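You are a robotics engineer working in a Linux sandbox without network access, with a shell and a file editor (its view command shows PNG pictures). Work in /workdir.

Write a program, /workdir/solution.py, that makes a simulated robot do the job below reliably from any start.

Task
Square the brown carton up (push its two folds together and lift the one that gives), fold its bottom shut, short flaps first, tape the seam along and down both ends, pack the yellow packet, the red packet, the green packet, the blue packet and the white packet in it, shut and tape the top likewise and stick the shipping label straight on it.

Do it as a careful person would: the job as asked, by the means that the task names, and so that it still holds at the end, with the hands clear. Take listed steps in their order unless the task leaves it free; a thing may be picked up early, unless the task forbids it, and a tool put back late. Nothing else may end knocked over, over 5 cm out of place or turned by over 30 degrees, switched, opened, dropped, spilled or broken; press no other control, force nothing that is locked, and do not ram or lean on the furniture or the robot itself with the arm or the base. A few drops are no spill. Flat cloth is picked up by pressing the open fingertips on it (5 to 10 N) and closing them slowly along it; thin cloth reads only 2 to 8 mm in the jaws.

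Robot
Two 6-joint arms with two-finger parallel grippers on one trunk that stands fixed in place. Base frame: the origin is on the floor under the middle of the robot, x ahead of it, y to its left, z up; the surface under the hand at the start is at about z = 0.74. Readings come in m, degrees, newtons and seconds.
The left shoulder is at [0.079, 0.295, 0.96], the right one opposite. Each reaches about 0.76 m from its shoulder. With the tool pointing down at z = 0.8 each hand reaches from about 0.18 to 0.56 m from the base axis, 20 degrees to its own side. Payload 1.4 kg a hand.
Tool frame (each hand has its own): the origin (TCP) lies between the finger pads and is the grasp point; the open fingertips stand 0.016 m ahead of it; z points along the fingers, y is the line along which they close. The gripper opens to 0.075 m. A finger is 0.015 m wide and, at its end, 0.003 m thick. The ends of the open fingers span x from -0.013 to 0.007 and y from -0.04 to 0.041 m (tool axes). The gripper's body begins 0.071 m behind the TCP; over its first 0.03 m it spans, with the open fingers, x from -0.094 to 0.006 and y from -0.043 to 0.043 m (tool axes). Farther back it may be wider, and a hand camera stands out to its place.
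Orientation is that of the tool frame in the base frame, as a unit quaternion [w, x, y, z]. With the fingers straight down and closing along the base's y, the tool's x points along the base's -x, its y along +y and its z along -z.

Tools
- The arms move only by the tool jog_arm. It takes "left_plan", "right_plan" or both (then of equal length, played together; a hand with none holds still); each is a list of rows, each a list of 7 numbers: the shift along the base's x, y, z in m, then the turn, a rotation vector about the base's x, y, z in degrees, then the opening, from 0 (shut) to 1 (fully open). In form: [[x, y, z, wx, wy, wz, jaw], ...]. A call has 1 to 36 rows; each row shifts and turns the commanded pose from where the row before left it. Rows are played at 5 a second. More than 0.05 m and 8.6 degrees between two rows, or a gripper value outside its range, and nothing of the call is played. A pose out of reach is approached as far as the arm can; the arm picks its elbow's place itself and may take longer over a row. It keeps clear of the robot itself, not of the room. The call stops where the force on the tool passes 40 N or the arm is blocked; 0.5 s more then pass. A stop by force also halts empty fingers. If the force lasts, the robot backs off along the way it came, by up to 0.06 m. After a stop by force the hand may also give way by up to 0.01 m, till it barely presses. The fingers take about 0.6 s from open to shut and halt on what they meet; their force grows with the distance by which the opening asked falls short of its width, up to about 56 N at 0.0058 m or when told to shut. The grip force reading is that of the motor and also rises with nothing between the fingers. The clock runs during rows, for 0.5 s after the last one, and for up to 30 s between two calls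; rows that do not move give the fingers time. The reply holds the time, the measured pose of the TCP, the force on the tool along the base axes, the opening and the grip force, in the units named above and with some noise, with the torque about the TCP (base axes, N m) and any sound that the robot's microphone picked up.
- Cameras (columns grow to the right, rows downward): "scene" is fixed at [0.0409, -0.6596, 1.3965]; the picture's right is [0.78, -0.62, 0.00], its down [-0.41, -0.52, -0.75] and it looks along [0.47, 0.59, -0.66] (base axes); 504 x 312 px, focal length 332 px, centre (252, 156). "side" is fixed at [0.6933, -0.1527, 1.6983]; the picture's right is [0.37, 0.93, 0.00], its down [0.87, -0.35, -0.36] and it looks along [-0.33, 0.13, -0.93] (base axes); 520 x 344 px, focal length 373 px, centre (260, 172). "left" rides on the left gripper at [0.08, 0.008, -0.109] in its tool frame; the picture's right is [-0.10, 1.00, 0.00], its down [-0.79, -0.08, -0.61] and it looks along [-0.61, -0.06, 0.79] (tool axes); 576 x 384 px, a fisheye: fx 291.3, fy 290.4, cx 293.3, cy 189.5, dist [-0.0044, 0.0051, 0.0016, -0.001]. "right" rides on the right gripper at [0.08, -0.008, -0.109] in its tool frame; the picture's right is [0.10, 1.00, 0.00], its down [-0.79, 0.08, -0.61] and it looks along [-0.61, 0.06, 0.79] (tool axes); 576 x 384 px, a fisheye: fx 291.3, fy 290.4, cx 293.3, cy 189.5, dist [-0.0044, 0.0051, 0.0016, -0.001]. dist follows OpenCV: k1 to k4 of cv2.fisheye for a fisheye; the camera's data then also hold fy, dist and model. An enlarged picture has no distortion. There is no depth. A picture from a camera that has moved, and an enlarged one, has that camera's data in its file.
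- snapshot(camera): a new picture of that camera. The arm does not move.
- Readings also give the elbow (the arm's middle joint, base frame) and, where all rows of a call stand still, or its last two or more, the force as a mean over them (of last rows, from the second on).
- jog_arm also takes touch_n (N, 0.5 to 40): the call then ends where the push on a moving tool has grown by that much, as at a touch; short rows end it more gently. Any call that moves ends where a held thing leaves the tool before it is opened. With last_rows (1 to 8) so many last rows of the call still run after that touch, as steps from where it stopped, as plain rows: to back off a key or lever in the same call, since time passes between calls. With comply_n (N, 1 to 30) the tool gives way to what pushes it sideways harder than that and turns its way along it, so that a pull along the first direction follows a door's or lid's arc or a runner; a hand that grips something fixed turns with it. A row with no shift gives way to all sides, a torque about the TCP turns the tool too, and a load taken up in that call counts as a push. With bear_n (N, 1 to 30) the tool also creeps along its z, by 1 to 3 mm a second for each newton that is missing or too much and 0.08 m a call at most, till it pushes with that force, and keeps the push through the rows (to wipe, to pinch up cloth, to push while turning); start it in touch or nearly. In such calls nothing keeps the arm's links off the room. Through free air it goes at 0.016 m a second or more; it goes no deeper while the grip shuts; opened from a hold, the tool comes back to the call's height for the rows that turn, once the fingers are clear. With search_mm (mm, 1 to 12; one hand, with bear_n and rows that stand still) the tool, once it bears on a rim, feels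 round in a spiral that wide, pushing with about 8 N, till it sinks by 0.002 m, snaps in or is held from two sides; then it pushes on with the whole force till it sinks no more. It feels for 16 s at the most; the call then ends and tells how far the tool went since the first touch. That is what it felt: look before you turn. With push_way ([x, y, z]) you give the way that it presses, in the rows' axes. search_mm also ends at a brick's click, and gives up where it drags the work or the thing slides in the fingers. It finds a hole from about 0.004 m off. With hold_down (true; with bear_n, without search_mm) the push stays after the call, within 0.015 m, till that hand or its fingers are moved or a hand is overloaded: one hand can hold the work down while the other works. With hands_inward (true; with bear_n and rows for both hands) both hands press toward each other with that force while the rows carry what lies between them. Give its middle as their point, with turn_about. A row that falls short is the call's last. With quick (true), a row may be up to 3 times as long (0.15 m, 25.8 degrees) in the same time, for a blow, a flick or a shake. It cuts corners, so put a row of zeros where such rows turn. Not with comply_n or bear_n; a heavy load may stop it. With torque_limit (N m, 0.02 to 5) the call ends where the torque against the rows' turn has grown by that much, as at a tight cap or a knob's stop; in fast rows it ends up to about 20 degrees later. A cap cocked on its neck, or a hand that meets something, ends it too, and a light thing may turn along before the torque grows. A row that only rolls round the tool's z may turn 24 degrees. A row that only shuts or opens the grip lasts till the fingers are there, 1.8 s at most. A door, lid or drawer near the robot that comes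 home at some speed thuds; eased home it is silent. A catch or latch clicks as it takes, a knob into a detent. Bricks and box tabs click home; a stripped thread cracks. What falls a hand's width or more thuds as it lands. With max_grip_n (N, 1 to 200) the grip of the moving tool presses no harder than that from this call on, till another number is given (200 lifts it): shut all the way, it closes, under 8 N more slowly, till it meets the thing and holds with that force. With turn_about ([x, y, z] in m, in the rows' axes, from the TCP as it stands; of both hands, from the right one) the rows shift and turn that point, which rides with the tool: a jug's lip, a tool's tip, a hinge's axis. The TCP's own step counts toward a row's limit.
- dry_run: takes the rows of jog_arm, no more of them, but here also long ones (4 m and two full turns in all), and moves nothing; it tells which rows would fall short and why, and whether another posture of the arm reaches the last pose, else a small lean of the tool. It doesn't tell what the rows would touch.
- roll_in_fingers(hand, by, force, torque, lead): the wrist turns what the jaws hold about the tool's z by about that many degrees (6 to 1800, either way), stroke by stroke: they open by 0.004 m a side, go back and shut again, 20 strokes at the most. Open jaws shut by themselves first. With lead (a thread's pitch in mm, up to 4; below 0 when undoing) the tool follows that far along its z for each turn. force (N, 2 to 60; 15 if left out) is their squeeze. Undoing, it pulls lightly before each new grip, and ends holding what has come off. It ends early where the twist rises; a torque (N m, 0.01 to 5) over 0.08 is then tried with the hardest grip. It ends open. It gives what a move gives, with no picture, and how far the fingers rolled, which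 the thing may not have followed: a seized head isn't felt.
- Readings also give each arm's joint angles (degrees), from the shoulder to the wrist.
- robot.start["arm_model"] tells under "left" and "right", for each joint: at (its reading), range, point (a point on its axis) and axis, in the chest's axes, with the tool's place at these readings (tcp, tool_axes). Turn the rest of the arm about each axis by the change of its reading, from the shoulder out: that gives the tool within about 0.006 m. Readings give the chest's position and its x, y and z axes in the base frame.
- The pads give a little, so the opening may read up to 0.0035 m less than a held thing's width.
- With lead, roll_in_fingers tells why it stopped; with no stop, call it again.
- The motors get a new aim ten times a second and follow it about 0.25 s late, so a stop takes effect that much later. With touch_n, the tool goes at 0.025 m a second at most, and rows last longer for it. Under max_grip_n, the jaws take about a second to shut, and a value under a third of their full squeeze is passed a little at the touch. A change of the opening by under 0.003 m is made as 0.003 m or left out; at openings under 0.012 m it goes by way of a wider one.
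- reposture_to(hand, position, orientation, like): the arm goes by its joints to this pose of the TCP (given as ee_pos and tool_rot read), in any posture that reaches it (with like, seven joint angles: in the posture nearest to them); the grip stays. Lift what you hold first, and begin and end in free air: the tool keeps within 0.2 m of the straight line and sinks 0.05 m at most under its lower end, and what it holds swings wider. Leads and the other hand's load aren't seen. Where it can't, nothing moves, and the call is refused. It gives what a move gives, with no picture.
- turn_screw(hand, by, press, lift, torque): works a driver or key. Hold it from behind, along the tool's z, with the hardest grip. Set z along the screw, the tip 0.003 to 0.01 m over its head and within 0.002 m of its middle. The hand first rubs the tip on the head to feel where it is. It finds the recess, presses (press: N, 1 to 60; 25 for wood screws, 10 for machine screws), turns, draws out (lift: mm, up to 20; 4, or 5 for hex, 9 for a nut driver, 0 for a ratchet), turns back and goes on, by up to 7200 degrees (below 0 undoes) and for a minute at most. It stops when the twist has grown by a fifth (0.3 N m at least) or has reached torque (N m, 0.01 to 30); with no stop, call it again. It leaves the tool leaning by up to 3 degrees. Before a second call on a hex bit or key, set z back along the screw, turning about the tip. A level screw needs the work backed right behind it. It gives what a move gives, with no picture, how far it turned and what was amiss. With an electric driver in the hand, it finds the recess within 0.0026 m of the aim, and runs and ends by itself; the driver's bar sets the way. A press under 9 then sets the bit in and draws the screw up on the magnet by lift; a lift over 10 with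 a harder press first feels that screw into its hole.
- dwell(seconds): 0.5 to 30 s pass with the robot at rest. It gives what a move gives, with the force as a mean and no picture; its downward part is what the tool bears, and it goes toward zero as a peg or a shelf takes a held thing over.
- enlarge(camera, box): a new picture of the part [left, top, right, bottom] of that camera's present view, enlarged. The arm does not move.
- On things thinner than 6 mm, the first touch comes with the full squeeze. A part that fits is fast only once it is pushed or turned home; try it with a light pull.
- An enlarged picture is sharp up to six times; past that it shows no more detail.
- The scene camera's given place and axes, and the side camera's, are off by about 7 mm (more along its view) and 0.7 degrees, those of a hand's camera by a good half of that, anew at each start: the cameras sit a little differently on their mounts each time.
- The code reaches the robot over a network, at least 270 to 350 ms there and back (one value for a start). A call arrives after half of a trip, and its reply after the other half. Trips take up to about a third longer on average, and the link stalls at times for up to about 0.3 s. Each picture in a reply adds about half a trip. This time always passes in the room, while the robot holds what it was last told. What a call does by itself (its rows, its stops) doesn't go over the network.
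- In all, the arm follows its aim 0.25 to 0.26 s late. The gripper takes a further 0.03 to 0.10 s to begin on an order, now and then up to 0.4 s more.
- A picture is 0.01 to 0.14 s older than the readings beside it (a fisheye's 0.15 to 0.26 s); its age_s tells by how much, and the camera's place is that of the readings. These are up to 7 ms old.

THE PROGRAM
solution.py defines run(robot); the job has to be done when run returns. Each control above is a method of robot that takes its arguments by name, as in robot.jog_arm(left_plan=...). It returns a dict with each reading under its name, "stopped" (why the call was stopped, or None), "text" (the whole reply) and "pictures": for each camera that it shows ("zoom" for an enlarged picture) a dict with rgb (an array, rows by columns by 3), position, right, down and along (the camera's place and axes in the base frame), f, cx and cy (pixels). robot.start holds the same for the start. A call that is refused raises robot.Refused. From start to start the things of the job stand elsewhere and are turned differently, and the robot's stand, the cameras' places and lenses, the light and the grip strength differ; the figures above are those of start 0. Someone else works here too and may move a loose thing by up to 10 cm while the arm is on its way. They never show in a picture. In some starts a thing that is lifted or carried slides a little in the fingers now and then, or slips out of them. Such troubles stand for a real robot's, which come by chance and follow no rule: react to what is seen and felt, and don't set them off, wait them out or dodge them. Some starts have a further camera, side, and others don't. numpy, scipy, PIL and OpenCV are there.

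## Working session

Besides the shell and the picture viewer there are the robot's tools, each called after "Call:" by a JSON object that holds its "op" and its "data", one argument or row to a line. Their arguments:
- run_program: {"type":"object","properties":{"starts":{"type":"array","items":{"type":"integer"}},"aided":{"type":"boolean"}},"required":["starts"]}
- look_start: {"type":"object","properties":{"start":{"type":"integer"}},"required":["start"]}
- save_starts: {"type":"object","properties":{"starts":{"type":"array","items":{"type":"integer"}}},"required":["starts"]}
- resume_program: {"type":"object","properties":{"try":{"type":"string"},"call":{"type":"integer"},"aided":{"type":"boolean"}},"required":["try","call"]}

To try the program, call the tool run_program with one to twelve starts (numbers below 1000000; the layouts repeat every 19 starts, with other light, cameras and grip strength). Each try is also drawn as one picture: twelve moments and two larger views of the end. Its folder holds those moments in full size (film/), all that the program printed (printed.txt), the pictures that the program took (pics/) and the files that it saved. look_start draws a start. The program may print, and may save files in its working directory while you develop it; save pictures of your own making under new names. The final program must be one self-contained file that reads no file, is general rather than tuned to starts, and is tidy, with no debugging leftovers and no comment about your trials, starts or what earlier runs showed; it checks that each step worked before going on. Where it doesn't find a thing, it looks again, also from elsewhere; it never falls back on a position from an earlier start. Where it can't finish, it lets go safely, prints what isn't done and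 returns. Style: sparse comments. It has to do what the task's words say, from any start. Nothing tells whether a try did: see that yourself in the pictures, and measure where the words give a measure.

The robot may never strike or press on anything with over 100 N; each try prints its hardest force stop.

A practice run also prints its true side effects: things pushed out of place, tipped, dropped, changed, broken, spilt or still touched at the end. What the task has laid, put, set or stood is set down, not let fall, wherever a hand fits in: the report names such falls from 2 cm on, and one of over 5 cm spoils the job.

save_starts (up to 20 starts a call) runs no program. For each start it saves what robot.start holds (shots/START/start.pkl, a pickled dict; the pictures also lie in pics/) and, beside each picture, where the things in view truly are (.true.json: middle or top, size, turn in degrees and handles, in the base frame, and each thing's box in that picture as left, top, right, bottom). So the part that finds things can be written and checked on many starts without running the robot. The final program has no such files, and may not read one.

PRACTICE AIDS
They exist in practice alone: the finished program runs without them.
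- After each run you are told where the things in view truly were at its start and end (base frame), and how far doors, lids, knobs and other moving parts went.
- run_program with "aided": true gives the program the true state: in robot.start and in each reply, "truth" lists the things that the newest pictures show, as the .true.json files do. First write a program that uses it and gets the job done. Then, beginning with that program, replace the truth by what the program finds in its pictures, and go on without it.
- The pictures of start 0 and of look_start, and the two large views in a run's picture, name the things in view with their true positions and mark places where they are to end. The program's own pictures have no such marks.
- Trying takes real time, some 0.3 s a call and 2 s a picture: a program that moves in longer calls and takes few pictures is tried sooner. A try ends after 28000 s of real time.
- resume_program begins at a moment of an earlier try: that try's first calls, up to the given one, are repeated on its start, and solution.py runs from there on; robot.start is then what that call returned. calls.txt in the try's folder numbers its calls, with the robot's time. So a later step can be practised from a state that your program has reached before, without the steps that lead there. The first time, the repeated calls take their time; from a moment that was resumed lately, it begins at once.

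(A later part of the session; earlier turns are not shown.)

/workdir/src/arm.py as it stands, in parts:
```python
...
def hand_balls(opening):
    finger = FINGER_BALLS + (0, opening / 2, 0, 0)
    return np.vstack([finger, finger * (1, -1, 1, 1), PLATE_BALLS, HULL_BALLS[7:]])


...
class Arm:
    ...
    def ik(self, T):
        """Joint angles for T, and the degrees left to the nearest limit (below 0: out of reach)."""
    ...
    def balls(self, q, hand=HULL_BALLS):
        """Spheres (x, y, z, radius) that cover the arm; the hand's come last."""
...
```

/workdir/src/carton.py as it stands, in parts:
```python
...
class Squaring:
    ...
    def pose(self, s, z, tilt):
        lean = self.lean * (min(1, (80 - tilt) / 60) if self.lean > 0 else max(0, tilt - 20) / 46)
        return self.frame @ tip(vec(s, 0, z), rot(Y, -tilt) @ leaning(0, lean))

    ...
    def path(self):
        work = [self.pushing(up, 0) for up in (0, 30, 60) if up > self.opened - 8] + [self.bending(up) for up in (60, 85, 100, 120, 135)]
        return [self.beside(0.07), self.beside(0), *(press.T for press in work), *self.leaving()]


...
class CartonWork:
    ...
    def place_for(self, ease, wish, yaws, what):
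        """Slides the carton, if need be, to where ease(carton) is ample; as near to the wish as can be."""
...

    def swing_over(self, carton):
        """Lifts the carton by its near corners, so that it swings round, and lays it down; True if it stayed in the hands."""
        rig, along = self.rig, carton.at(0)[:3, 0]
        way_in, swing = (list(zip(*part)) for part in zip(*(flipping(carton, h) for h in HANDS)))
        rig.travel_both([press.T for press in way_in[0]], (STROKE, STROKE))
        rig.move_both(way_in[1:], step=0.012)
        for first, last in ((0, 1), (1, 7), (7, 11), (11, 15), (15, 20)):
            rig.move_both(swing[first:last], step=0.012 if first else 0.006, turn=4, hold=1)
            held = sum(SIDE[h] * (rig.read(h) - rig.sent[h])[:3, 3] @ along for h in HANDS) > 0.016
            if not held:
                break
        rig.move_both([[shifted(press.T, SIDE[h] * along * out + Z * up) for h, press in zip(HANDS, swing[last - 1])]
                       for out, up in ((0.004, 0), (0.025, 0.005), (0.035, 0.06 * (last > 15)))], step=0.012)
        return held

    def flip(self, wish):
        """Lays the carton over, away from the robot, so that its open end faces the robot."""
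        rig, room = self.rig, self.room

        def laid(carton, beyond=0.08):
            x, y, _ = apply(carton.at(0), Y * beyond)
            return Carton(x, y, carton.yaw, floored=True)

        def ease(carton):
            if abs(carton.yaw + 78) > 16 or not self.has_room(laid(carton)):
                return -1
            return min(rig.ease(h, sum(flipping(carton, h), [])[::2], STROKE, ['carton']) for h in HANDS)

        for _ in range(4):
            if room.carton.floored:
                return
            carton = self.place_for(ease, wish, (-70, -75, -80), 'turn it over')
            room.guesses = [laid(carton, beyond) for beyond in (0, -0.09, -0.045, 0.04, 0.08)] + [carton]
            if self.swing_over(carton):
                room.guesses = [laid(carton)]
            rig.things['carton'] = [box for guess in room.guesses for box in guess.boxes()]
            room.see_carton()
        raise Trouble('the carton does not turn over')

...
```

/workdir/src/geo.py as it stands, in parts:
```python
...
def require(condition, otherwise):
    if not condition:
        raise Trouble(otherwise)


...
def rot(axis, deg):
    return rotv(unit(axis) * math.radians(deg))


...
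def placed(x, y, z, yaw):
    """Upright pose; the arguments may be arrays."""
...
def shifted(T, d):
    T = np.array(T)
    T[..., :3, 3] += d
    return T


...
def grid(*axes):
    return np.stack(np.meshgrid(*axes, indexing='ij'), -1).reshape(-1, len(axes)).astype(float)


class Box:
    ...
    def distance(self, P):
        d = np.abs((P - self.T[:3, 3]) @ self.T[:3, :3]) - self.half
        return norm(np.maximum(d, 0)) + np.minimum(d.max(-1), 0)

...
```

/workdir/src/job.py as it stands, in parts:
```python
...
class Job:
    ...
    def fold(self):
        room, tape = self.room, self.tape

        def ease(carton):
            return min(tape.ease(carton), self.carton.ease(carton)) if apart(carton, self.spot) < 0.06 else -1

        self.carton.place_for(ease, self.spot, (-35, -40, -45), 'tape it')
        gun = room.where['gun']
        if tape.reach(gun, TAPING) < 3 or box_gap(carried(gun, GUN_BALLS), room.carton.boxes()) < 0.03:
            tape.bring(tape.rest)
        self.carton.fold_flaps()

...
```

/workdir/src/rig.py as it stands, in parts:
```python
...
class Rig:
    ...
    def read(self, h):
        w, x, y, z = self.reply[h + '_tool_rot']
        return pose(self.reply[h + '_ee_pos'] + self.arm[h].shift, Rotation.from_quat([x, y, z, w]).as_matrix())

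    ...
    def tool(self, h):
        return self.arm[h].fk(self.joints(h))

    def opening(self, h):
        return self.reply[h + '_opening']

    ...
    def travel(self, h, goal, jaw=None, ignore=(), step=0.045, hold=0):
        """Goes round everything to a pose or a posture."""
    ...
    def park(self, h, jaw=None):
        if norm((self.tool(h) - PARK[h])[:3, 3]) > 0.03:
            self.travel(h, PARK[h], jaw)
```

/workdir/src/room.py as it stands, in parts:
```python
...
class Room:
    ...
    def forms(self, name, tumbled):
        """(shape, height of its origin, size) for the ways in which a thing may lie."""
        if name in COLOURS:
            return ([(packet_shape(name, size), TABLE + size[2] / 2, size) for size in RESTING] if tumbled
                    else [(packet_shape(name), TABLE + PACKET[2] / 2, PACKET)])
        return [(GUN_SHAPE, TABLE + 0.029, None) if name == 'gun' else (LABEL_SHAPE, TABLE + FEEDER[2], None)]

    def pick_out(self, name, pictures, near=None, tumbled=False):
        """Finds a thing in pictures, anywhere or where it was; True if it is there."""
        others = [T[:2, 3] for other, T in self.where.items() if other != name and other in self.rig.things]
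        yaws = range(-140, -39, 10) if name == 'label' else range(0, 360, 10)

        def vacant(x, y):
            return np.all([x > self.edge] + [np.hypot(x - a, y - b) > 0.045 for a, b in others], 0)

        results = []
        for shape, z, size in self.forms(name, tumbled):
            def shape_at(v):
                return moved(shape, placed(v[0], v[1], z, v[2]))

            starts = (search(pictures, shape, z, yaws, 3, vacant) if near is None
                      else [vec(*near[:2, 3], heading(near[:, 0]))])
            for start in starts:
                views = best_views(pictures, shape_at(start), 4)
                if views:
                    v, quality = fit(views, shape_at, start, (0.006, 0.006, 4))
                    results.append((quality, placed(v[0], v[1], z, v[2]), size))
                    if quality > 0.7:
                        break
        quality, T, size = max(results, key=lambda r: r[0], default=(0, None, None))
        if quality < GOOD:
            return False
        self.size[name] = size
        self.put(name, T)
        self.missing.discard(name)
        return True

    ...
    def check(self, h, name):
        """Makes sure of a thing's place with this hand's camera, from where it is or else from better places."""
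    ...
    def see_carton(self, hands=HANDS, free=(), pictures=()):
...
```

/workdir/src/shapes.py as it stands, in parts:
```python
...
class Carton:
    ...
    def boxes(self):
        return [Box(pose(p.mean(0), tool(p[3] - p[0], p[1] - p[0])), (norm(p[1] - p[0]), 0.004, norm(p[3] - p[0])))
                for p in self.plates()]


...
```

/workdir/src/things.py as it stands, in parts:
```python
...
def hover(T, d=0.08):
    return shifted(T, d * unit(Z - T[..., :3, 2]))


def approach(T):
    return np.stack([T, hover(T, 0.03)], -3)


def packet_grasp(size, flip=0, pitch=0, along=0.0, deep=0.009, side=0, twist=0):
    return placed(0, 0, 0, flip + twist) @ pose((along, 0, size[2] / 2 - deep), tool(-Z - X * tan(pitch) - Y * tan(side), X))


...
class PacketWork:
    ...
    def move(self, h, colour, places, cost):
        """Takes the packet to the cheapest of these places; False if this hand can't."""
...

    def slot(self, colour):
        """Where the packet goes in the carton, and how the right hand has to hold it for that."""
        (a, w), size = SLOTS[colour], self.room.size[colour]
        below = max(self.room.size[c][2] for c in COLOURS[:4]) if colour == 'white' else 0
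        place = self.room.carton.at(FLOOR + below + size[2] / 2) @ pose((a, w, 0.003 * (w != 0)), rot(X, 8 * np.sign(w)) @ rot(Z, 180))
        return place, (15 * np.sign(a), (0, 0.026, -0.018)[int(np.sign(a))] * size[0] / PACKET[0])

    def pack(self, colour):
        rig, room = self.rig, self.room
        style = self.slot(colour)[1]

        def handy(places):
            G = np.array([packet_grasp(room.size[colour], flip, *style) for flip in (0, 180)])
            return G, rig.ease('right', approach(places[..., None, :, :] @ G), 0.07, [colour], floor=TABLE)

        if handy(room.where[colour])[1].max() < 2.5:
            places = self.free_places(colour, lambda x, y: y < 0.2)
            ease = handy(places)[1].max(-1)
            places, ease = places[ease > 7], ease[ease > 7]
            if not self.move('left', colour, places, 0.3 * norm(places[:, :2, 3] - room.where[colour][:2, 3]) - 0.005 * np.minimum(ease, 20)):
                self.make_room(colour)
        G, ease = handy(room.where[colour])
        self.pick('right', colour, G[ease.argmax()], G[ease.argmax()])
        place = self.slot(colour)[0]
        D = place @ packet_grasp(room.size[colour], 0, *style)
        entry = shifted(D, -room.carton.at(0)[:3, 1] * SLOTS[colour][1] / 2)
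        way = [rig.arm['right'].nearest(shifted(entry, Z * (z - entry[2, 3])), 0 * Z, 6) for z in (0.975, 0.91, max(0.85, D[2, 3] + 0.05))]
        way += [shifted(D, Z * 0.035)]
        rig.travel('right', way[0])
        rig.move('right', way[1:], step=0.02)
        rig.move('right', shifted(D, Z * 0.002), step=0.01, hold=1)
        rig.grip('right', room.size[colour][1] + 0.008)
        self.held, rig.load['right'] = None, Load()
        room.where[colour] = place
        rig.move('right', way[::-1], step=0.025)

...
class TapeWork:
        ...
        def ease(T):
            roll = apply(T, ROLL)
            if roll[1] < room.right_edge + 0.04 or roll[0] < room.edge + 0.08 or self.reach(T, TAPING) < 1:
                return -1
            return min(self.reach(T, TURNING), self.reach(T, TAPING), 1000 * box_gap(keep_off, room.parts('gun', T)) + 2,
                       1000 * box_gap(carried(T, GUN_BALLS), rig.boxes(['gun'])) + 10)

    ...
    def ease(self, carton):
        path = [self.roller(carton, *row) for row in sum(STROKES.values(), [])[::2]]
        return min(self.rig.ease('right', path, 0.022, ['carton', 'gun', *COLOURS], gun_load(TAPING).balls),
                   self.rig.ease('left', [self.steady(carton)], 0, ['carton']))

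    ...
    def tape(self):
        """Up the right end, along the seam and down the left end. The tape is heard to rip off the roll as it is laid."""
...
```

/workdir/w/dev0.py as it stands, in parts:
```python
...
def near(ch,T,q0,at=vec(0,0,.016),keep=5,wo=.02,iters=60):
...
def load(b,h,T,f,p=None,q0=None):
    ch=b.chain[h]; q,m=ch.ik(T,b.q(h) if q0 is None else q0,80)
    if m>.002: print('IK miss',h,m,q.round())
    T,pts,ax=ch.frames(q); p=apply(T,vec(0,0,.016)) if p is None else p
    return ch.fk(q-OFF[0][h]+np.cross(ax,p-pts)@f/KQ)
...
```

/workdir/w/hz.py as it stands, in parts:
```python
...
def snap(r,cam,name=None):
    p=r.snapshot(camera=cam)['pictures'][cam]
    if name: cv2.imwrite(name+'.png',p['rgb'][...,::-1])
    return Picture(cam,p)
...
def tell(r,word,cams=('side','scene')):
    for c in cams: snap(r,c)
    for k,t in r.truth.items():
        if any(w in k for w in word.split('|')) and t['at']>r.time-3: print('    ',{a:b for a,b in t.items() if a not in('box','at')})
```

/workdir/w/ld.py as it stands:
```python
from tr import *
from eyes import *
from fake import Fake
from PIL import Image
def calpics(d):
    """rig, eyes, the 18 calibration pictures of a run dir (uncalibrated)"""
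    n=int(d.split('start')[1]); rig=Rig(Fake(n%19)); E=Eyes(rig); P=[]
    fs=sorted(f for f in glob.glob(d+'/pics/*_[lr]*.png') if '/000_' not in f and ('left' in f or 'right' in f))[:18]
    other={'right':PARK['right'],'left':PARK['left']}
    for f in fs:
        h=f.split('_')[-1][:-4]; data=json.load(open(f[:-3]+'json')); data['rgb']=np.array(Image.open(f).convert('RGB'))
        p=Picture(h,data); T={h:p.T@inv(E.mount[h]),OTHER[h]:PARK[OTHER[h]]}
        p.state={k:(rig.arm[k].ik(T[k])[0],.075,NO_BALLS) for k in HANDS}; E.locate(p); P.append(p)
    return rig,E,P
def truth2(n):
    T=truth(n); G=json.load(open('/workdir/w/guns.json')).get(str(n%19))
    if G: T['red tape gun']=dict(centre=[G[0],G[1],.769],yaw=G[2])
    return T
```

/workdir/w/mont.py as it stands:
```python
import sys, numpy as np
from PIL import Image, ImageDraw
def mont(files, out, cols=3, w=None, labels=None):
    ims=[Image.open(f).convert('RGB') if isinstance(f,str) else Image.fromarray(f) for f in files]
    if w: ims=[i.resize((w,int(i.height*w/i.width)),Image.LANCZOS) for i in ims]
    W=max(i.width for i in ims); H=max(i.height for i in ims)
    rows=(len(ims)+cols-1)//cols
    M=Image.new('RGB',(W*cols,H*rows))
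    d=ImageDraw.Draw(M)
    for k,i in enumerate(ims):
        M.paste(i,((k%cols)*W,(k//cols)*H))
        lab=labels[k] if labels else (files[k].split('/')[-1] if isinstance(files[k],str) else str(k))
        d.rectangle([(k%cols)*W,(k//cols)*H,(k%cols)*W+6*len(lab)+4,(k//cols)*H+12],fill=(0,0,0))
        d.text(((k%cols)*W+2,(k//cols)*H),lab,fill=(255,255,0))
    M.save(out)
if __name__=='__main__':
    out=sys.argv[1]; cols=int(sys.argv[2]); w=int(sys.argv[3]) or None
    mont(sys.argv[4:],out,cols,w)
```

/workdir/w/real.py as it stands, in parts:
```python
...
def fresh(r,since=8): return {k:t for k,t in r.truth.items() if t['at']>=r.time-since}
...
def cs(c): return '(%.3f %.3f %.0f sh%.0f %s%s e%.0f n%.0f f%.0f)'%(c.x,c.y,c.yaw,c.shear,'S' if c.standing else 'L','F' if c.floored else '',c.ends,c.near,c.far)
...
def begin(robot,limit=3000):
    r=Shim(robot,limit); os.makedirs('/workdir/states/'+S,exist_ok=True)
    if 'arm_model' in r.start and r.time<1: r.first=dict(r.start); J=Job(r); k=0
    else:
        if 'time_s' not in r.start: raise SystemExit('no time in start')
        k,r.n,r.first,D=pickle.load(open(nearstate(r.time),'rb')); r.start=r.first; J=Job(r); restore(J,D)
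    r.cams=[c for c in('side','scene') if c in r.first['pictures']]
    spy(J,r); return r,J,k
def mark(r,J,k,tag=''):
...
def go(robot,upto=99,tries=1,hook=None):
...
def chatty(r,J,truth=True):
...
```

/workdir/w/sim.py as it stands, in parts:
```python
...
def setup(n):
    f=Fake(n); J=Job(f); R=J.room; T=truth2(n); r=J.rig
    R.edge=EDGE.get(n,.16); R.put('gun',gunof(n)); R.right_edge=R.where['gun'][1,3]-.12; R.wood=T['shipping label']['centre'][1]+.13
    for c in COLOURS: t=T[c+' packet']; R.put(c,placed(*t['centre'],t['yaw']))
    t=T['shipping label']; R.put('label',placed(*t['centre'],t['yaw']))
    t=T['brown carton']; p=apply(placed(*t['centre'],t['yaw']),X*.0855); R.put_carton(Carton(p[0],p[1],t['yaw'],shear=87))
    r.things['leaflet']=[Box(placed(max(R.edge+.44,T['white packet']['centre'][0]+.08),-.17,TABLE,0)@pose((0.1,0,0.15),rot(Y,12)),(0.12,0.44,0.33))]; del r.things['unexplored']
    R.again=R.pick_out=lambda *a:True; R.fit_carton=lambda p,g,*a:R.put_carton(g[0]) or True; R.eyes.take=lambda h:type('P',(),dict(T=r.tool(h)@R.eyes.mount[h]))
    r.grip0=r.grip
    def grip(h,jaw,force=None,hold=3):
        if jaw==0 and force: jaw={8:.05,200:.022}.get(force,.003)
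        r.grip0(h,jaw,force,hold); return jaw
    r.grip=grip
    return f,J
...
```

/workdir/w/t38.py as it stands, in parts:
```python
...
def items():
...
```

View /tmp/m.png

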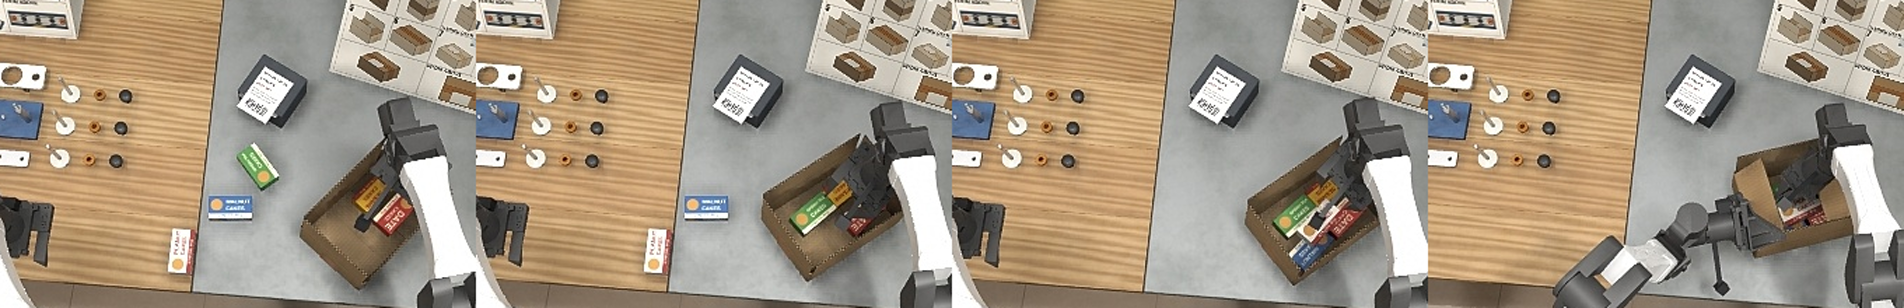

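```bash
cd /workdir; sed -n 1,131p src/arm.py
```

```text
from geo import *

# ---------------------------------------------------------------- kinematics

UPPER, FORE, RISE, WRIST = 0.264, 0.245, 0.06, 0.074
TCP_FROM_WRIST = vec(0.044, 0, 0.1664)
STIFFNESS = vec(1.8, 4, 4, 0.33, 0.19, 0.2)
SAG = vec(0, 0.9, 0, 1.8, 4, 0)
PLAY = vec(0, 0, 0, 0.18, 0, 0)
STROKE = 0.075
FINGERTIP = vec(0, 0, 0.016)
DOWN = tool(-Z, -X)
SHELF = Box(pose((0, 0, 0.465)), (0.33, 0.876, 0.8))

HULL_BALLS = np.array([
    [0, 0, 0.008, 0.008], [-0.008, 0, -0.01, 0.016], [-0.02, 0, -0.035, 0.03],
    [-0.02, 0.025, -0.07, 0.03], [-0.02, -0.025, -0.07, 0.03], [-0.07, 0.025, -0.07, 0.028],
    [-0.07, -0.025, -0.07, 0.028], [-0.044, 0, -0.11, 0.033], [-0.044, 0, -0.145, 0.036],
    [0.02, 0, -0.12, 0.01], [0.05, 0, -0.12, 0.01], [0.085, 0, -0.12, 0.017]])
FINGER_BALLS = np.array([[x, r, z, r] for z, r, xs in (
    (0.013, 0.0025, (0.004, -0.005)), (0.002, 0.0035, (0.003, -0.015)), (-0.011, 0.0045, (0.002, -0.012, -0.027)),
    (-0.026, 0.007, (-0.001, -0.02, -0.039)), (-0.043, 0.0095, (-0.003, -0.03, -0.057)),
    (-0.061, 0.011, (-0.005, -0.032, -0.058, -0.083))) for x in xs])
PLATE_BALLS = np.array([[x, y, -0.08, 0.012] for x in (-0.005, -0.044, -0.083) for y in (-0.032, 0, 0.032)])
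LEANS = np.array([np.eye(3)] + [rot(axis, a) for a in (2, 4, 6, 9, 12, 15, 19, 24, 30, 37, 45, 55)
                                for axis in grid(*[(-1, 0, 1)] * 3) if axis.any()])


def hand_balls(opening):
    finger = FINGER_BALLS + (0, opening / 2, 0, 0)
    return np.vstack([finger, finger * (1, -1, 1, 1), PLATE_BALLS, HULL_BALLS[7:]])


def carried(T, balls):
    p = apply(T, balls[:, :3])
    return np.concatenate([p, np.broadcast_to(balls[:, 3:], p.shape[:-1] + (1,))], -1)


def gap(A, B):
    d = norm(A[..., :, None, :3] - B[..., None, :, :3])
    return (d - A[..., :, None, 3] - B[..., None, :, 3]).min((-1, -2))


def box_gap(balls, boxes):
    out = np.ones(balls.shape[:-2])
    for box in boxes:
        out = np.minimum(out, (box.distance(balls[..., :3]) - balls[..., 3]).min(-1))
    return out


def trunk_gap(B):
    """Clearance from the room that the robot keeps free round its pole and shelf."""
    pole = np.hypot(B[..., 0], B[..., 1]) - 0.025
    return (np.minimum(pole, SHELF.distance(B[..., :3])) - B[..., 3]).min(-1)


class Arm:
    """One arm; poses and joint sets may be stacked."""
    USED = [0, 1, 3, 4, 5, 6]

    def __init__(self, side, model, chest):
        self.s = SIDE[side]
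        self.lo, self.hi = np.array(model['range'])[self.USED].T
        self.base = np.array(model['point'][0]) * (1, 1, 0) + chest
        self.offset, self.shift = np.zeros(6), np.zeros(3)
        self.zeroed = self.ik(pose((0.33, -0.2 * self.s, 0.9), DOWN))[0]

    def frames(self, q):
        """Tool pose, a point on each joint and each joint's axis."""
        a = np.radians(np.asarray(q, float))[..., None]
        s, turn = self.s, self.s * a[..., 0, :]
        out, side = X * np.cos(turn) + Y * np.sin(turn), Y * np.cos(turn) - X * np.sin(turn)

        def ahead(pitch):
            return out * np.cos(pitch) - Z * np.sin(pitch)

        p1 = a[..., 1, :] - np.pi / 2
        p2 = p1 + a[..., 2, :]
        p3 = p2 + a[..., 3, :]
        shoulder = self.base + 0.02 * out
        elbow = shoulder + UPPER * ahead(p1)
        knuckle = elbow + FORE * ahead(p2) + RISE * ahead(p2 - np.pi / 2)
        wrist = knuckle + WRIST * ahead(p3)
        x0 = ahead(p3 + np.pi / 2)
        z = ahead(p3) * np.sin(a[..., 4, :]) + s * side * np.cos(a[..., 4, :])
        x = x0 * np.cos(a[..., 5, :]) + s * np.cross(z, x0) * np.sin(a[..., 5, :])
        T = np.zeros(out.shape[:-1] + (4, 4))
        T[..., :3, :3] = np.stack([x, np.cross(z, x), z], -1)
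        T[..., :3, 3] = wrist + T[..., :3, :3] @ TCP_FROM_WRIST
        T[..., 3, 3] = 1
        pts = np.stack([self.base + 0 * out, shoulder, elbow, knuckle, wrist, wrist], -2)
        return T, pts, np.stack([s * Z + 0 * out, side, side, side, s * x0, s * z], -2)

    def fk(self, q):
        return self.frames(q)[0]

    def ik(self, T):
        """Joint angles for T, and the degrees left to the nearest limit (below 0: out of reach)."""
        T = np.asarray(T)
        x, z = T[..., :3, 0], T[..., :3, 2]
        w = T[..., :3, 3] - T[..., :3, :3] @ TCP_FROM_WRIST - self.base
        turn = np.arctan2(w[..., 1], w[..., 0])
        out = X * np.cos(turn)[..., None] + Y * np.sin(turn)[..., None]
        pitch = np.arctan2(-z[..., 2], dot(z, out))
        x0 = -out * np.sin(pitch)[..., None] - Z * np.cos(pitch)[..., None]
        r = dot(w, out) - 0.02 - WRIST * np.cos(pitch)
        h = w[..., 2] + WRIST * np.sin(pitch)
        fore, kink = math.hypot(FORE, RISE), math.atan2(RISE, FORE)
        c = (r * r + h * h - UPPER ** 2 - fore ** 2) / (2 * UPPER * fore)
        bend = np.arccos(np.clip(c, -1, 1))
        j2 = np.arctan2(r, h) - np.arctan2(fore * np.sin(bend), UPPER + fore * np.cos(bend))
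        j3 = bend + kink
        q = np.degrees(np.stack([
            self.s * turn, j2, j3, wrap(pitch - j2 - j3 + np.pi / 2, 2 * np.pi),
            np.arccos(np.clip(self.s * dot(z, np.cross(Z, out)), -1, 1)),
            self.s * np.arctan2(dot(np.cross(x0, x), z), dot(x0, x))], -1))
        return q, np.minimum(self.margin(q), (0.98 - c) * 150)

    def margin(self, q):
        return np.minimum(q - self.offset - self.lo, self.hi + self.offset - q).min(-1)

    def nearest(self, T, point=FINGERTIP, keep=5):
        """T, leaned about a point of the tool as little as it takes to be in reach."""
        C = np.tile(T, (len(LEANS), 1, 1))
        C[:, :3, :3] = T[:3, :3] @ LEANS
        C[:, :3, 3] = apply(T, point) - C[:, :3, :3] @ point
        margin = self.ik(C)[1]
        first = np.argmax(margin >= min(keep, margin.max()))
        ring = slice(0, 1) if first == 0 else slice(first, first + 26 - (first - 1) % 26)
        return C[ring][margin[ring].argmax()]
```

```bash
cd /workdir/w; sed -n 146,162p ../src/arm.py; cat > t62.py <<'E'
from real import *
k,n,first,D=pickle.load(open(sorted(glob.glob('/workdir/states/5/72*.pkl'))[0],'rb'))
rig=Rig.__new__(Rig); rig.__dict__.update(D['rig']); arm=rig.arm['right']
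for carton in (D['room']['carton'],replace(D['room']['carton'],x=.42,y=-.15,yaw=-45)):
  B=carton.boxes()
  for colour,(a,w) in SLOTS.items():
    res=[]
    for pitch,al,side,deep in grid((-30,-22,-15,-8,0,8,15,22),(-.034,-.026,-.018,-.009,0,.009,.018,.026,.034),(0,4,8,12),(.009,)):
        place=carton.at(FLOOR+.017+.034*(w==0))@pose((a,w,.003*(w!=0)),rot(X,side*np.sign(w))@rot(Z,180))
        T=place@packet_grasp(PACKET,0,pitch,al,deep)
        q,m=arm.ik(T); b=arm.balls(q,hand_balls(.058)); g=np.array([x.distance(b[:,:3])-b[:,3] for x in B]); i=np.unravel_index(g.argmin(),g.shape)
        res.append((round(min(g.min()*1000,m),1),int(pitch),al,int(side),'box%d ball%d'%i,'m%.0f'%m))
    cur=[r for r in res if r[1:4]==(15*np.sign(a),(0,.026,-.018)[int(np.sign(a))],8)]
    print(colour,'now',*cur[0],'| best',*[' '.join(map(str,r))+' ;' for r in sorted(res)[::-1][:4]])
E
python3 t62.py
```

```text
    def true(self, read):
        return read + self.error(read)

    def motor(self, q, lead=0):
        return np.clip(q - self.error(q) + lead, self.lo + 0.7, self.hi - 0.7)

    def balls(self, q, hand=HULL_BALLS):
        """Spheres (x, y, z, radius) that cover the arm; the hand's come last."""
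        T, p, axes = self.frames(q)
        housing = p[..., 4, :] - 0.04 * self.s * axes[..., 4, :]
        parts = []
        for a, b, radius, n in ((p[..., 1, :], p[..., 2, :], 0.042, 6), (p[..., 2, :], p[..., 3, :], 0.04, 7),
                                (housing, p[..., 4, :], 0.037, 2)):
            line = a[..., None, :] + np.linspace(0, 1, n)[:, None] * (b - a)[..., None, :]
            parts.append(np.concatenate([line, np.full(line.shape[:-1] + (1,), radius)], -1))
        return np.concatenate(parts + [carried(T, hand)], -2)
yellow now 10.3 15 0.026 8 box8 ball32 m61 | best 10.5 8 0.034 8 box8 ball32 m54 ; 10.3 22 0.018 8 box8 ball32 m61 ; 10.3 15 0.034 8 box8 ball32 m61 ; 10.3 15 0.026 8 box8 ball32 m61 ;
red now 10.3 15 0.026 8 box2 ball15 m47 | best 10.5 8 0.034 8 box2 ball15 m41 ; 10.3 22 0.018 8 box2 ball15 m53 ; 10.3 15 0.034 8 box2 ball15 m47 ; 10.3 15 0.026 8 box2 ball15 m47 ;
green now 8.5 -15 -0.018 8 box7 ball13 m38 | best 9.9 -8 -0.034 8 box7 ball13 m43 ; 9.6 -8 -0.026 8 box7 ball13 m44 ; 8.5 -15 -0.018 8 box7 ball13 m38 ; 8.1 -8 -0.026 12 box8 ball33 m50 ;
blue now 9.6 -15 -0.018 8 box4 ball13 m26 | best 10.3 -8 -0.026 8 box10 ball62 m31 ; 10.3 -8 -0.034 8 box2 ball16 m30 ; 9.8 -15 -0.009 8 box10 ball62 m27 ; 9.6 -15 -0.018 8 box4 ball13 m26 ;
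white now 19.8 0 0.0 8 box10 ball62 m36 | best 20.2 -8 0.018 12 box10 ball62 m31 ; 20.2 -8 0.018 8 box10 ball62 m31 ; 20.2 -8 0.018 4 box10 ball62 m31 ; 20.2 -8 0.018 0 box10 ball62 m31 ;
yellow now 10.3 15 0.026 8 box8 ball32 m52 | best 10.5 8 0.034 8 box8 ball32 m53 ; 10.3 22 0.018 8 box8 ball32 m51 ; 10.3 15 0.034 8 box8 ball32 m51 ; 10.3 15 0.026 8 box8 ball32 m52 ;
red now 10.3 15 0.026 8 box2 ball15 m46 | best 10.5 8 0.034 8 box2 ball15 m42 ; 10.3 22 0.018 8 box2 ball15 m50 ; 10.3 15 0.034 8 box2 ball15 m46 ; 10.3 15 0.026 8 box2 ball15 m46 ;
green now 4.7 -15 -0.018 8 box7 ball13 m46 | best 8.1 -8 -0.026 12 box8 ball33 m54 ; 8.1 -8 -0.034 12 box8 ball33 m55 ; 7.9 -15 -0.018 12 box8 ball33 m52 ; 7.8 -30 0.026 12 box11 ball33 m46 ;
blue now 10.0 -15 -0.018 8 box2 ball16 m32 | best 10.3 -8 -0.026 8 box10 ball62 m35 ; 10.3 -8 -0.034 8 box2 ball16 m34 ; 10.0 -15 -0.018 8 box2 ball16 m32 ; 9.8 -15 -0.009 8 box10 ball62 m33 ;
white now 19.8 0 0.0 8 box10 ball62 m40 | best 20.2 -8 0.018 12 box10 ball62 m36 ; 20.2 -8 0.018 8 box10 ball62 m36 ; 20.2 -8 0.018 4 box10 ball62 m36 ; 20.2 -8 0.018 0 box10 ball62 m36 ;
```

```bash
cd /workdir/w; cat > t62.py <<'E'
from real import *
k,n,first,D=pickle.load(open(sorted(glob.glob('/workdir/states/5/72*.pkl'))[0],'rb'))
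rig=Rig.__new__(Rig); rig.__dict__.update(D['rig']); arm=rig.arm['right']
for carton in (D['room']['carton'],replace(D['room']['carton'],x=.42,y=-.15,yaw=-45),replace(D['room']['carton'],x=.435,y=-.175,yaw=-55)):
  B=carton.boxes(); print(cs(carton))
  for colour,(a,w) in SLOTS.items():
    res=[]
    for pitch,al,side,deep in grid((-30,-22,-15,-8,-4,0,8,15,22),(-.034,-.026,-.018,-.009,0,.009,.018,.026,.034),(0,4,8,12),(.009,.003)):
        place=carton.at(FLOOR+.017+.034*(w==0))@pose((a,w,.003*(w!=0)),rot(X,side*np.sign(w))@rot(Z,180))
        T=place@packet_grasp(PACKET,0,pitch,al,deep)
        q,m=arm.ik(T); b=arm.balls(q,hand_balls(.058)); g=1000*np.array([x.distance(b[:,:3])-b[:,3] for x in B]).min(0)
        res.append((round(min(g[:15].min()-14,g[15:].min(),m),1),int(pitch),al,int(side),deep,'arm%.0f hand%.0f cam%.0f'%(g[:15].min(),g[15:-1].min(),g[-1])))
    cur=[r for r in res if r[1:4]==(15*np.sign(a),(0,.026,-.018)[int(np.sign(a))],8)]
    print(colour,'now',cur[0][-1],'| best',*[' '.join(map(str,r))+' ;' for r in sorted(res)[::-1][:3]])
E
python3 t62.py; cd ..; sed -n '/== step 11/,/== step 12/p' runs/089_start5/log.txt | head -3;  python3 - <<'E'
import cv2,numpy as np,glob
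print(sorted(glob.glob('/workdir/runs/089_start5/film/*'))[:14])
E
```

```text
(0.446 -0.177 -39 sh0 SF e0 n0 f0)
yellow now arm19 hand10 cam19 | best 14.2 8 0.034 12 0.003 arm28 hand14 cam23 ; 14.1 22 0.018 12 0.003 arm35 hand14 cam16 ; 14.1 15 0.026 12 0.003 arm35 hand14 cam19 ;
red now arm26 hand10 cam19 | best 13.5 22 0.018 8 0.003 arm28 hand14 cam16 ; 13.1 15 0.026 8 0.003 arm27 hand15 cam19 ; 12.7 22 0.009 8 0.003 arm28 hand13 cam25 ;
green now arm9 hand10 cam19 | best 9.4 -4 -0.034 12 0.003 arm26 hand14 cam9 ; 8.4 -4 -0.034 12 0.009 arm23 hand8 cam9 ; 7.3 -8 -0.026 12 0.003 arm21 hand14 cam10 ;
blue now arm10 hand10 cam19 | best 9.4 -4 -0.034 8 0.009 arm24 hand11 cam9 ; 9.4 -4 -0.034 8 0.003 arm24 hand14 cam9 ; 8.9 -4 -0.034 4 0.003 arm24 hand9 cam9 ;
white now arm32 hand27 cam20 | best 20.0 0 0.0 12 0.003 arm36 hand27 cam20 ; 20.0 0 0.0 8 0.003 arm36 hand27 cam20 ; 20.0 0 0.0 4 0.003 arm36 hand27 cam20 ;
(0.420 -0.150 -45 sh0 SF e0 n0 f0)
yellow now arm15 hand10 cam19 | best 14.3 8 0.034 12 0.003 arm29 hand14 cam23 ; 14.1 22 0.018 12 0.003 arm31 hand14 cam16 ; 14.1 15 0.026 12 0.003 arm31 hand14 cam19 ;
red now arm22 hand10 cam19 | best 9.3 15 0.034 4 0.003 arm35 hand9 cam11 ; 9.3 15 0.026 4 0.003 arm35 hand9 cam19 ; 9.3 15 0.018 4 0.003 arm35 hand9 cam27 ;
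green now arm5 hand10 cam19 | best 8.5 -4 -0.034 12 0.003 arm22 hand14 cam9 ; 6.2 -8 -0.026 12 0.003 arm20 hand14 cam10 ; 5.8 -4 -0.034 12 0.009 arm20 hand8 cam9 ;
blue now arm15 hand10 cam19 | best 9.8 -15 -0.009 8 0.009 arm24 hand10 cam10 ; 9.2 -15 -0.009 8 0.003 arm23 hand12 cam10 ; 8.9 -4 -0.034 4 0.003 arm30 hand9 cam9 ;
white now arm30 hand27 cam20 | best 20.0 0 0.0 12 0.003 arm34 hand27 cam20 ; 20.0 0 0.0 8 0.003 arm34 hand27 cam20 ; 20.0 0 0.0 4 0.003 arm34 hand27 cam20 ;
(0.435 -0.175 -55 sh0 SF e0 n0 f0)
yellow now arm13 hand10 cam19 | best 14.1 22 0.018 12 0.003 arm29 hand14 cam16 ; 14.1 15 0.026 12 0.003 arm29 hand14 cam19 ; 13.5 8 0.034 12 0.003 arm28 hand14 cam23 ;
red now arm20 hand10 cam19 | best 9.3 15 0.034 4 0.003 arm34 hand9 cam11 ; 9.3 15 0.026 4 0.003 arm34 hand9 cam19 ; 9.3 15 0.018 4 0.003 arm35 hand9 cam27 ;
green now arm3 hand10 cam19 | best 7.2 -4 -0.034 12 0.003 arm21 hand14 cam9 ; 5.0 -8 -0.034 12 0.003 arm19 hand14 cam18 ; 4.8 -8 -0.026 12 0.003 arm19 hand14 cam10 ;
blue now arm18 hand10 cam19 | best 8.9 -4 -0.034 4 0.003 arm32 hand9 cam9 ; 8.9 -22 0.009 8 0.009 arm24 hand9 cam9 ; 8.9 -22 0.009 8 0.003 arm23 hand10 cam9 ;
white now arm29 hand27 cam20 | best 19.1 8 -0.018 12 0.009 arm33 hand19 cam22 ; 19.1 8 -0.018 12 0.003 arm38 hand19 cam22 ; 19.1 8 -0.018 8 0.009 arm33 hand19 cam22 ;
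== step 11 packing the green packet call 282 t729
  #285 see green True [0.556 0.078] err[2 1 0] dyaw-0.8
  #295 see green True [0.356 0.08 ] err[1 0 0] dyaw-0.2
['/workdir/runs/089_start5/film/00_0s.png', '/workdir/runs/089_start5/film/01_43s.png', '/workdir/runs/089_start5/film/02_85s.png', '/workdir/runs/089_start5/film/03_156s.png', '/workdir/runs/089_start5/film/04_226s.png', '/workdir/runs/089_start5/film/05_322s.png', '/workdir/runs/089_start5/film/06_420s.png', '/workdir/runs/089_start5/film/07_569s.png', '/workdir/runs/089_start5/film/08_728s.png', '/workdir/runs/089_start5/film/09_852s.png', '/workdir/runs/089_start5/film/10_957s.png', '/workdir/runs/089_start5/film/11_986s.png']
```

```bash
cd /workdir; cat > w/ed.py <<'E'
def sub(f,a,b):
    f='/workdir/src/'+f+'.py' if '/' not in f else f
    s=open(f).read(); assert s.count(a)==1,(f,a,s.count(a)); open(f,'w').write(s.replace(a,b))
def between(f,a,b,new):
    f='/workdir/src/'+f+'.py' if '/' not in f else f
    s=open(f).read(); i=s.index(a); j=s.index(b,i) if b else len(s); open(f,'w').write(s[:i]+new+s[j:])
E
cd w; cat > t62.py <<'E'
from real import *
k,n,first,D=pickle.load(open(sorted(glob.glob('/workdir/states/5/72*.pkl'))[0],'rb'))
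rig=Rig.__new__(Rig); rig.__dict__.update(D['rig']); arm=rig.arm['right']
c0=D['room']['carton']; CS=(c0,replace(c0,x=.42,y=-.15,yaw=-45),replace(c0,x=.435,y=-.175,yaw=-50),replace(c0,x=.445,y=-.15,yaw=-35))
for a,w in ((.06,.031),(.06,-.031),(-.042,.031),(-.042,-.031)):
    res=[]
    for pitch,al,side,deep,yaw in grid((-8,-4,0,4,15,20,25),(-.026,-.022,-.018,.018,.022,.026),(4,8,12),(.006,),(0,-4,4)):
        G=[]
        for carton in CS:
            place=carton.at(FLOOR+.017)@pose((a,w,.003),rot(X,side*np.sign(w))@rot(Z,180+yaw))
            q,m=arm.ik(place@packet_grasp(PACKET,0,pitch,al,deep)); b=arm.balls(q,hand_balls(.058)); G.append(1000*np.array([x.distance(b[:,:3])-b[:,3] for x in carton.boxes()]).min(0))
        g=np.min(G,0); res.append((round(min(g[:15].min()-14,g[15:].min())-.3*abs(yaw),1),int(pitch),al,int(side),yaw,'arm%.0f hand%.0f cam%.0f'%(g[:15].min(),g[15:-1].min(),g[-1])))
    print(a,w,*[' '.join(map(str,r))+' ;' for r in sorted(res)[::-1][:4]])
E
python3 t62.py
```

```text
0.06 0.031 11.1 20 0.026 12 0.0 arm29 hand11 cam18 ; 11.1 15 0.026 12 0.0 arm29 hand11 cam26 ; 11.0 25 0.026 12 0.0 arm28 hand11 cam11 ; 11.0 25 0.022 12 0.0 arm28 hand11 cam15 ;
0.06 -0.031 10.1 25 0.018 8 4.0 arm26 hand11 cam19 ; 9.8 25 0.022 8 4.0 arm26 hand11 cam15 ; 9.8 20 0.026 8 4.0 arm25 hand11 cam18 ; 9.8 20 0.022 8 4.0 arm25 hand12 cam22 ;
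-0.042 0.031 7.3 -4 -0.022 12 -4.0 arm26 hand11 cam9 ; 6.9 -4 -0.026 12 0.0 arm21 hand11 cam12 ; 6.8 -4 -0.022 12 0.0 arm21 hand11 cam8 ; 6.6 -4 -0.026 12 -4.0 arm22 hand11 cam13 ;
-0.042 -0.031 8.4 -4 -0.022 4 0.0 arm25 hand9 cam8 ; 7.3 -4 -0.022 4 4.0 arm25 hand11 cam9 ; 6.7 -4 -0.022 8 0.0 arm21 hand14 cam8 ; 6.7 -4 -0.026 8 0.0 arm21 hand14 cam12 ;
```

```bash
cd /workdir/w; python3 - <<'E'
from ed import *
between('things',"SLOTS =","FLOOR =","""SLOTS = {  # along and across the carton, roll; the pitch of the tool and where it holds the packet
    'yellow': (0.06, 0.031, 12, 20, 0.024), 'red': (0.06, -0.031, -7, 20, 0.024),
    'green': (-0.042, 0.031, 12, -3, -0.024), 'blue': (-0.042, -0.031, -5, -3, -0.024), 'white': (0.005, 0, 0, 2, 0)}
""")
between('things',"    def slot(self","    def pack(",'''    def slot(self, colour):
        """Where the packet goes in the carton, and how the right hand has to hold it for that."""
        (a, w, roll, pitch, along), size = SLOTS[colour], self.room.size[colour]
        below = max(self.room.size[c][2] for c in COLOURS[:4]) if colour == 'white' else 0
        z = FLOOR + below + (size[2] + size[1] * abs(sin(roll))) / 2
        return self.room.carton.at(z) @ pose((a, w, 0), rot(X, roll) @ rot(Z, 180)), (pitch, along * size[0] / PACKET[0], 0.006)

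''')
sub('things',"        rig.move('right', shifted(D, Z * 0.002), step=0.01, hold=1)\n","""        rig.move('right', shifted(D, Z * 0.002), step=0.01, hold=1)
        require(abs(rig.opening('right') - room.size[colour][1]) < 0.008, f'the {colour} packet has slipped')
""")
sub('room',"        for shape, z, size in self.forms(name, tumbled):\n","        for shape, z, size in self.forms(name, tumbled):\n            z = z if tumbled or near is None else max(z, near[2, 3])\n\n")
sub('job',"        self.carton.place_for(ease, self.spot","        if room.carton.floored:\n            room.see_carton()\n        self.carton.place_for(ease, self.spot")
sub('/workdir/w/sim.py',"R.eyes.take=lambda h:","J.tape.sight=lambda:None; R.on_top=lambda k,*a:1; R.tell_way_up=lambda:None; sk=J.tape.stroke; J.tape.stroke=lambda *a,**k:sk(*a,**k)+'rip rip snap'; sw=J.carton.swing_over; R.eyes.take=lambda h:")
sub('carton',"            held = sum(SIDE[h] * (rig.read(h) - rig.sent[h])[:3, 3] @ along for h in HANDS) > 0.016\n","            held = self.squeeze(along) > 0.016\n")
sub('carton',"    def swing_over(",'''    def squeeze(self, along):
        """How far the carton keeps the two hands from where they are sent."""
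        return sum(SIDE[h] * (self.rig.read(h) - self.rig.sent[h])[:3, 3] @ along for h in HANDS)

    def swing_over(''')
sub('/workdir/w/sim.py',"sw=J.carton.swing_over;","J.carton.squeeze=lambda a:.03;")
E
cat > ../solution.py <<'E'
import sys; sys.path.insert(0,'/workdir/w')
import real
from real import *
def hook(r,J):
    f=J.carton.fold_flaps
    def ff():
        real.mark(r,J,14,'flaps'); real.chatty(r,J,2); f()
    J.carton.fold_flaps=ff
    p=J.packets.pack
    def pk(c):
        p(c); snap(r,'right','in_'+c); tell(r,c)
    J.packets.pack=pk
def run(robot): real.go(robot,14,tries=1,hook=hook)
E
timeout 500 python3 sim.py 5 2>&1 | tail -3 | cut -c1-300
```

```text
5 | lY lG rW lW | | | | | slide(0.42 -0.18 -75) | | lY rY | rR | lG rG | lB rB | lW rW | | | | | t [973] cpu 12
```

Call:
{"op": "resume_program", "data": {
  "try": "089_start5",
  "call": 255,
  "aided": true
}}

```text
start 5: the program ran to its end; ended at 746 s after 36 calls; force stops 0; side effects: none; picture: runs/090_start5/film.png
truly, at the start (base frame, m): brown carton middle [0.415, -0.193, 0.742], turned -93.0 degrees; yellow packet middle [0.315, 0.009, 0.757], turned 111.0 degrees; brown carton inside top [0.371, -0.191, 0.828], turned -93.0 degrees; red packet middle [0.354, 0.14, 0.757], turned 165.0 degrees; green packet middle [0.471, 0.009, 0.757], turned 63.0 degrees; blue packet middle [0.453, 0.129, 0.757], turned -85.0 degrees; white packet middle [0.639, -0.169, 0.757], turned -111.0 degrees; shipping label middle [0.706, 0.071, 0.815], turned -119.0 degrees; brown carton left bottom flap middle [0.327, -0.153, 0.749], turned to 0.0 degrees (shut 90.0, open 0.0); brown carton front bottom flap middle [0.321, -0.188, 0.742], turned to 0.0 degrees (shut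 90.0, open 0.0); brown carton left wall middle [0.417, -0.158, 0.749], turned to 2.0 degrees (shut 90.0, open 0.0); brown carton back bottom flap middle [0.312, -0.357, 0.752], turned to 0.0 degrees (shut 90.0, open 0.0); brown carton left top flap middle [0.507, -0.163, 0.749], turned to 0.0 degrees (shut 90.0, open 0.0); brown carton back wall middle [0.405, -0.363, 0.752], turned to 178.0 degrees (shut 90.0, open 0.0); brown carton front top flap middle [0.509, -0.199, 0.742], turned to 0.0 degrees (shut 90.0, open 0.0); brown carton back top flap middle [0.499, -0.368, 0.752], turned to 0.0 degrees (shut 90.0, open 0.0)
truly, at the end (base frame, m): brown carton middle [0.495, -0.109, 0.792], turned -42.0 degrees; yellow packet middle [0.514, -0.189, 0.764], turned -38.0 degrees; brown carton inside top [0.437, -0.173, 0.748], turned -42.0 degrees; red packet middle [0.349, 0.144, 0.757], turned 166.0 degrees; green packet middle [0.554, 0.077, 0.757], turned 41.0 degrees; blue packet middle [0.453, 0.129, 0.757], turned -85.0 degrees; white packet middle [0.347, 0.224, 0.757], turned 0.0 degrees; shipping label middle [0.706, 0.071, 0.815], turned -119.0 degrees; brown carton left wall middle [0.349, -0.093, 0.792], turned to 87.9 degrees (shut 90.0, open 0.0); brown carton left top flap middle [0.349, -0.093, 0.882], turned to 0.0 degrees (shut 90.0, open 0.0); brown carton left bottom flap middle [0.382, -0.121, 0.746], turned to 89.9 degrees (shut 90.0, open 0.0); brown carton front top flap middle [0.495, -0.11, 0.886], turned to 1.5 degrees (shut 90.0, open 0.0); brown carton front bottom flap middle [0.466, -0.141, 0.742], turned to 90.1 degrees (shut 90.0, open 0.0); black pommel middle [0.543, 0.398, 0.754], turned 180.0 degrees; guide bush middle [0.543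, 0.46, 0.749], turned -90.0 degrees; plunger middle [0.543, 0.53, 0.786], turned -90.0 degrees
truly, parts that move: brown carton left bottom flap turns from 90 (shut) to 0 (open) degrees: 0 at the start, 0 to 90 on the way, 89.9 at the end; brown carton front bottom flap turns from 90 (shut) to 0 (open) degrees: 0 at the start, 0 to 90.3 on the way, 90.1 at the end; brown carton left wall turns from 90 (shut) to 0 (open) degrees: 2 at the start, 2 to 87.9 on the way, 87.9 at the end; brown carton back bottom flap turns from 90 (shut) to 0 (open) degrees: 0 at the start, 0 to 90.3 on the way, 90.1 at the end; brown carton left top flap turns from 90 (shut) to 0 (open) degrees: 0 at the start, 0 to 0 on the way, 0 at the end; brown carton back wall turns from 90 (shut) to 0 (open) degrees: 178 at the start, 92.1 to 178 on the way, 92.1 at the end; brown carton front top flap turns from 90 (shut) to 0 (open) degrees: 0 at the start, -8.1 to 1.7 on the way, 1.5 at the end; brown carton back top flap turns from 90 (shut) to 0 (open) degrees: 0 at the start, -1.7 to 0.5 on the way, 0.5 at the end
```

```bash
cd $(/workdir/last); pwd; cut -c1-200 log.txt | sed "s/bB=90 //;s/fB=90 //;s/lB=90 //;s/rB=90 //;s/bW=92 //;s/[lr]W=88//g;s/'size.*'yaw'/yaw/;s/tilt90//"; python3 /workdir/w/mont.py /tmp/m.png 3 576 in_red.png in_blue.png in_white.png
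```

```text
/workdir/runs/090_start5
state /workdir/states/5/668.9.pkl 668.9
  #258 see yellow True [0.327 0.048] err[-2 -3  0] dyaw0.0
  #268 see yellow True [0.326 0.03 ] err[ 0 -2  0] dyaw-0.3
     {'name': 'yellow packet', 'centre': [0.514, -0.189, 0.764], yaw: -38.0, 'tilt': 0, 'foot_top_z': [0.747, 0.781]}
   now (0.446 -0.177 -39 sh0 SF e0 n0 f0) err[ 7 -2  1] dyaw2.9   
== step 10 packing the red packet call 282 t731
  #284 see red True [0.354 0.139] err[ 0 -1  0] dyaw1.1
!! TROUBLE packing the red packet : stopped in row 3 (right hand): the held thing left the tool; the commanded pose is now the measured one ['pack:78', 'pk:11', 'pack:152', 'pick:70', 'move:118', 'pla
   t744 l p[0.269 0.473 0.999] e[-0.  4. -1.] er0.6 F[-0.8  0.9  0.1] o0.0725 g0 q[-35   6  94  79  90 -36]
   t744 r p[0.325 0.149 0.817] e[0. 0. 0.] er0.0 F[ -5.6 -12.1   1.1] o0.0389 g0 q[ 61  62  47  65 109  73]
   now (0.446 -0.177 -39 sh0 SF e0 n0 f0) err[ 3 -3  1] dyaw2.9  
STOPPED at step 10Traceback (most recent call last):
  File "/workdir/w/mont.py", line 18, in <module>
    mont(sys.argv[4:],out,cols,w)
    ~~~~^^^^^^^^^^^^^^^^^^^^^^^^^
  File "/workdir/w/mont.py", line 4, in mont
    ims=[Image.open(f).convert('RGB') if isinstance(f,str) else Image.fromarray(f) for f in files]
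         ~~~~~~~~~~^^^
    fp = builtins.open(filename, "rb")
FileNotFoundError: [Errno 2] No such file or directory: 'in_red.png'
```

View /tmp/m.png

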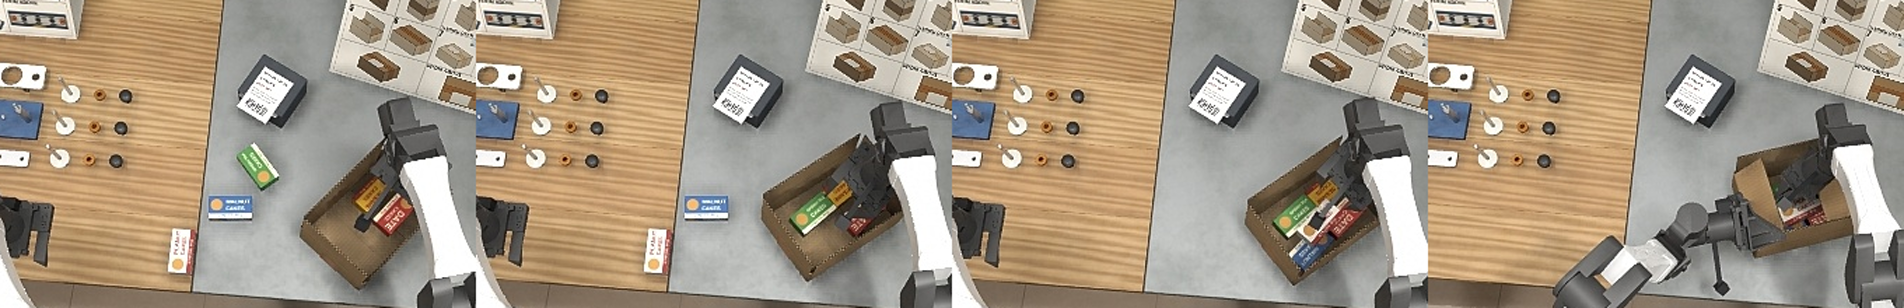

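```bash
cd /workdir; cat > solution.py <<'E'
import sys; sys.path.insert(0,'/workdir/w')
import real
from real import *
def run(robot):
    r,J,k=real.begin(robot); rig=J.rig; room=J.room; P=J.packets
    rig.park('right')
    for c,forces in(('red',(8,12,16)),('white',(12,22)),('green',(12,35)),('blue',(12,200))):
        for F in forces:
            G=[room.where[c]@packet_grasp(PACKET,f,p,al,.006) for f in(0,180) for p,al in((20,.024),(-3,-.024),(-20,-.024))]
            G=G[int(np.argmax([rig.ease('left',approach(g),.07,[c],floor=TABLE) for g in G]))]
            rig.travel('left',hover(G),STROKE,hold=1); W=room.where[c]; room.check('left',c); G=room.where[c]@placed(0,0,0,180*(W[:3,0]@room.where[c][:3,0]<0))@inv(W)@G
            rig.move('left',[hover(G,.035),G],step=.015,hold=1); w=rig.grip('left',0,F,hold=7)
            try:
                rig.move('left',hover(G,.04),step=.02,hold=6)
                for cam in r.cams: snap(r,cam)
                t=fresh(r,1.5).get(c+' packet',{}); print(c,F,'width %.4f %.4f force %.0f'%(w,rig.opening('left'),rig.reply['left_finger_force']),t.get('tilt'),t.get('foot_top_z'),'z err %.0f'%(1000*(rig.tool('left')-hover(G,.04))[2,3]))
                rig.move('left',G,step=.012,hold=1)
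            except Trouble as e: print(c,F,e)
            rig.grip('left',.072); rig.move('left',hover(G,.06))
E
```

```text
(no output)
```

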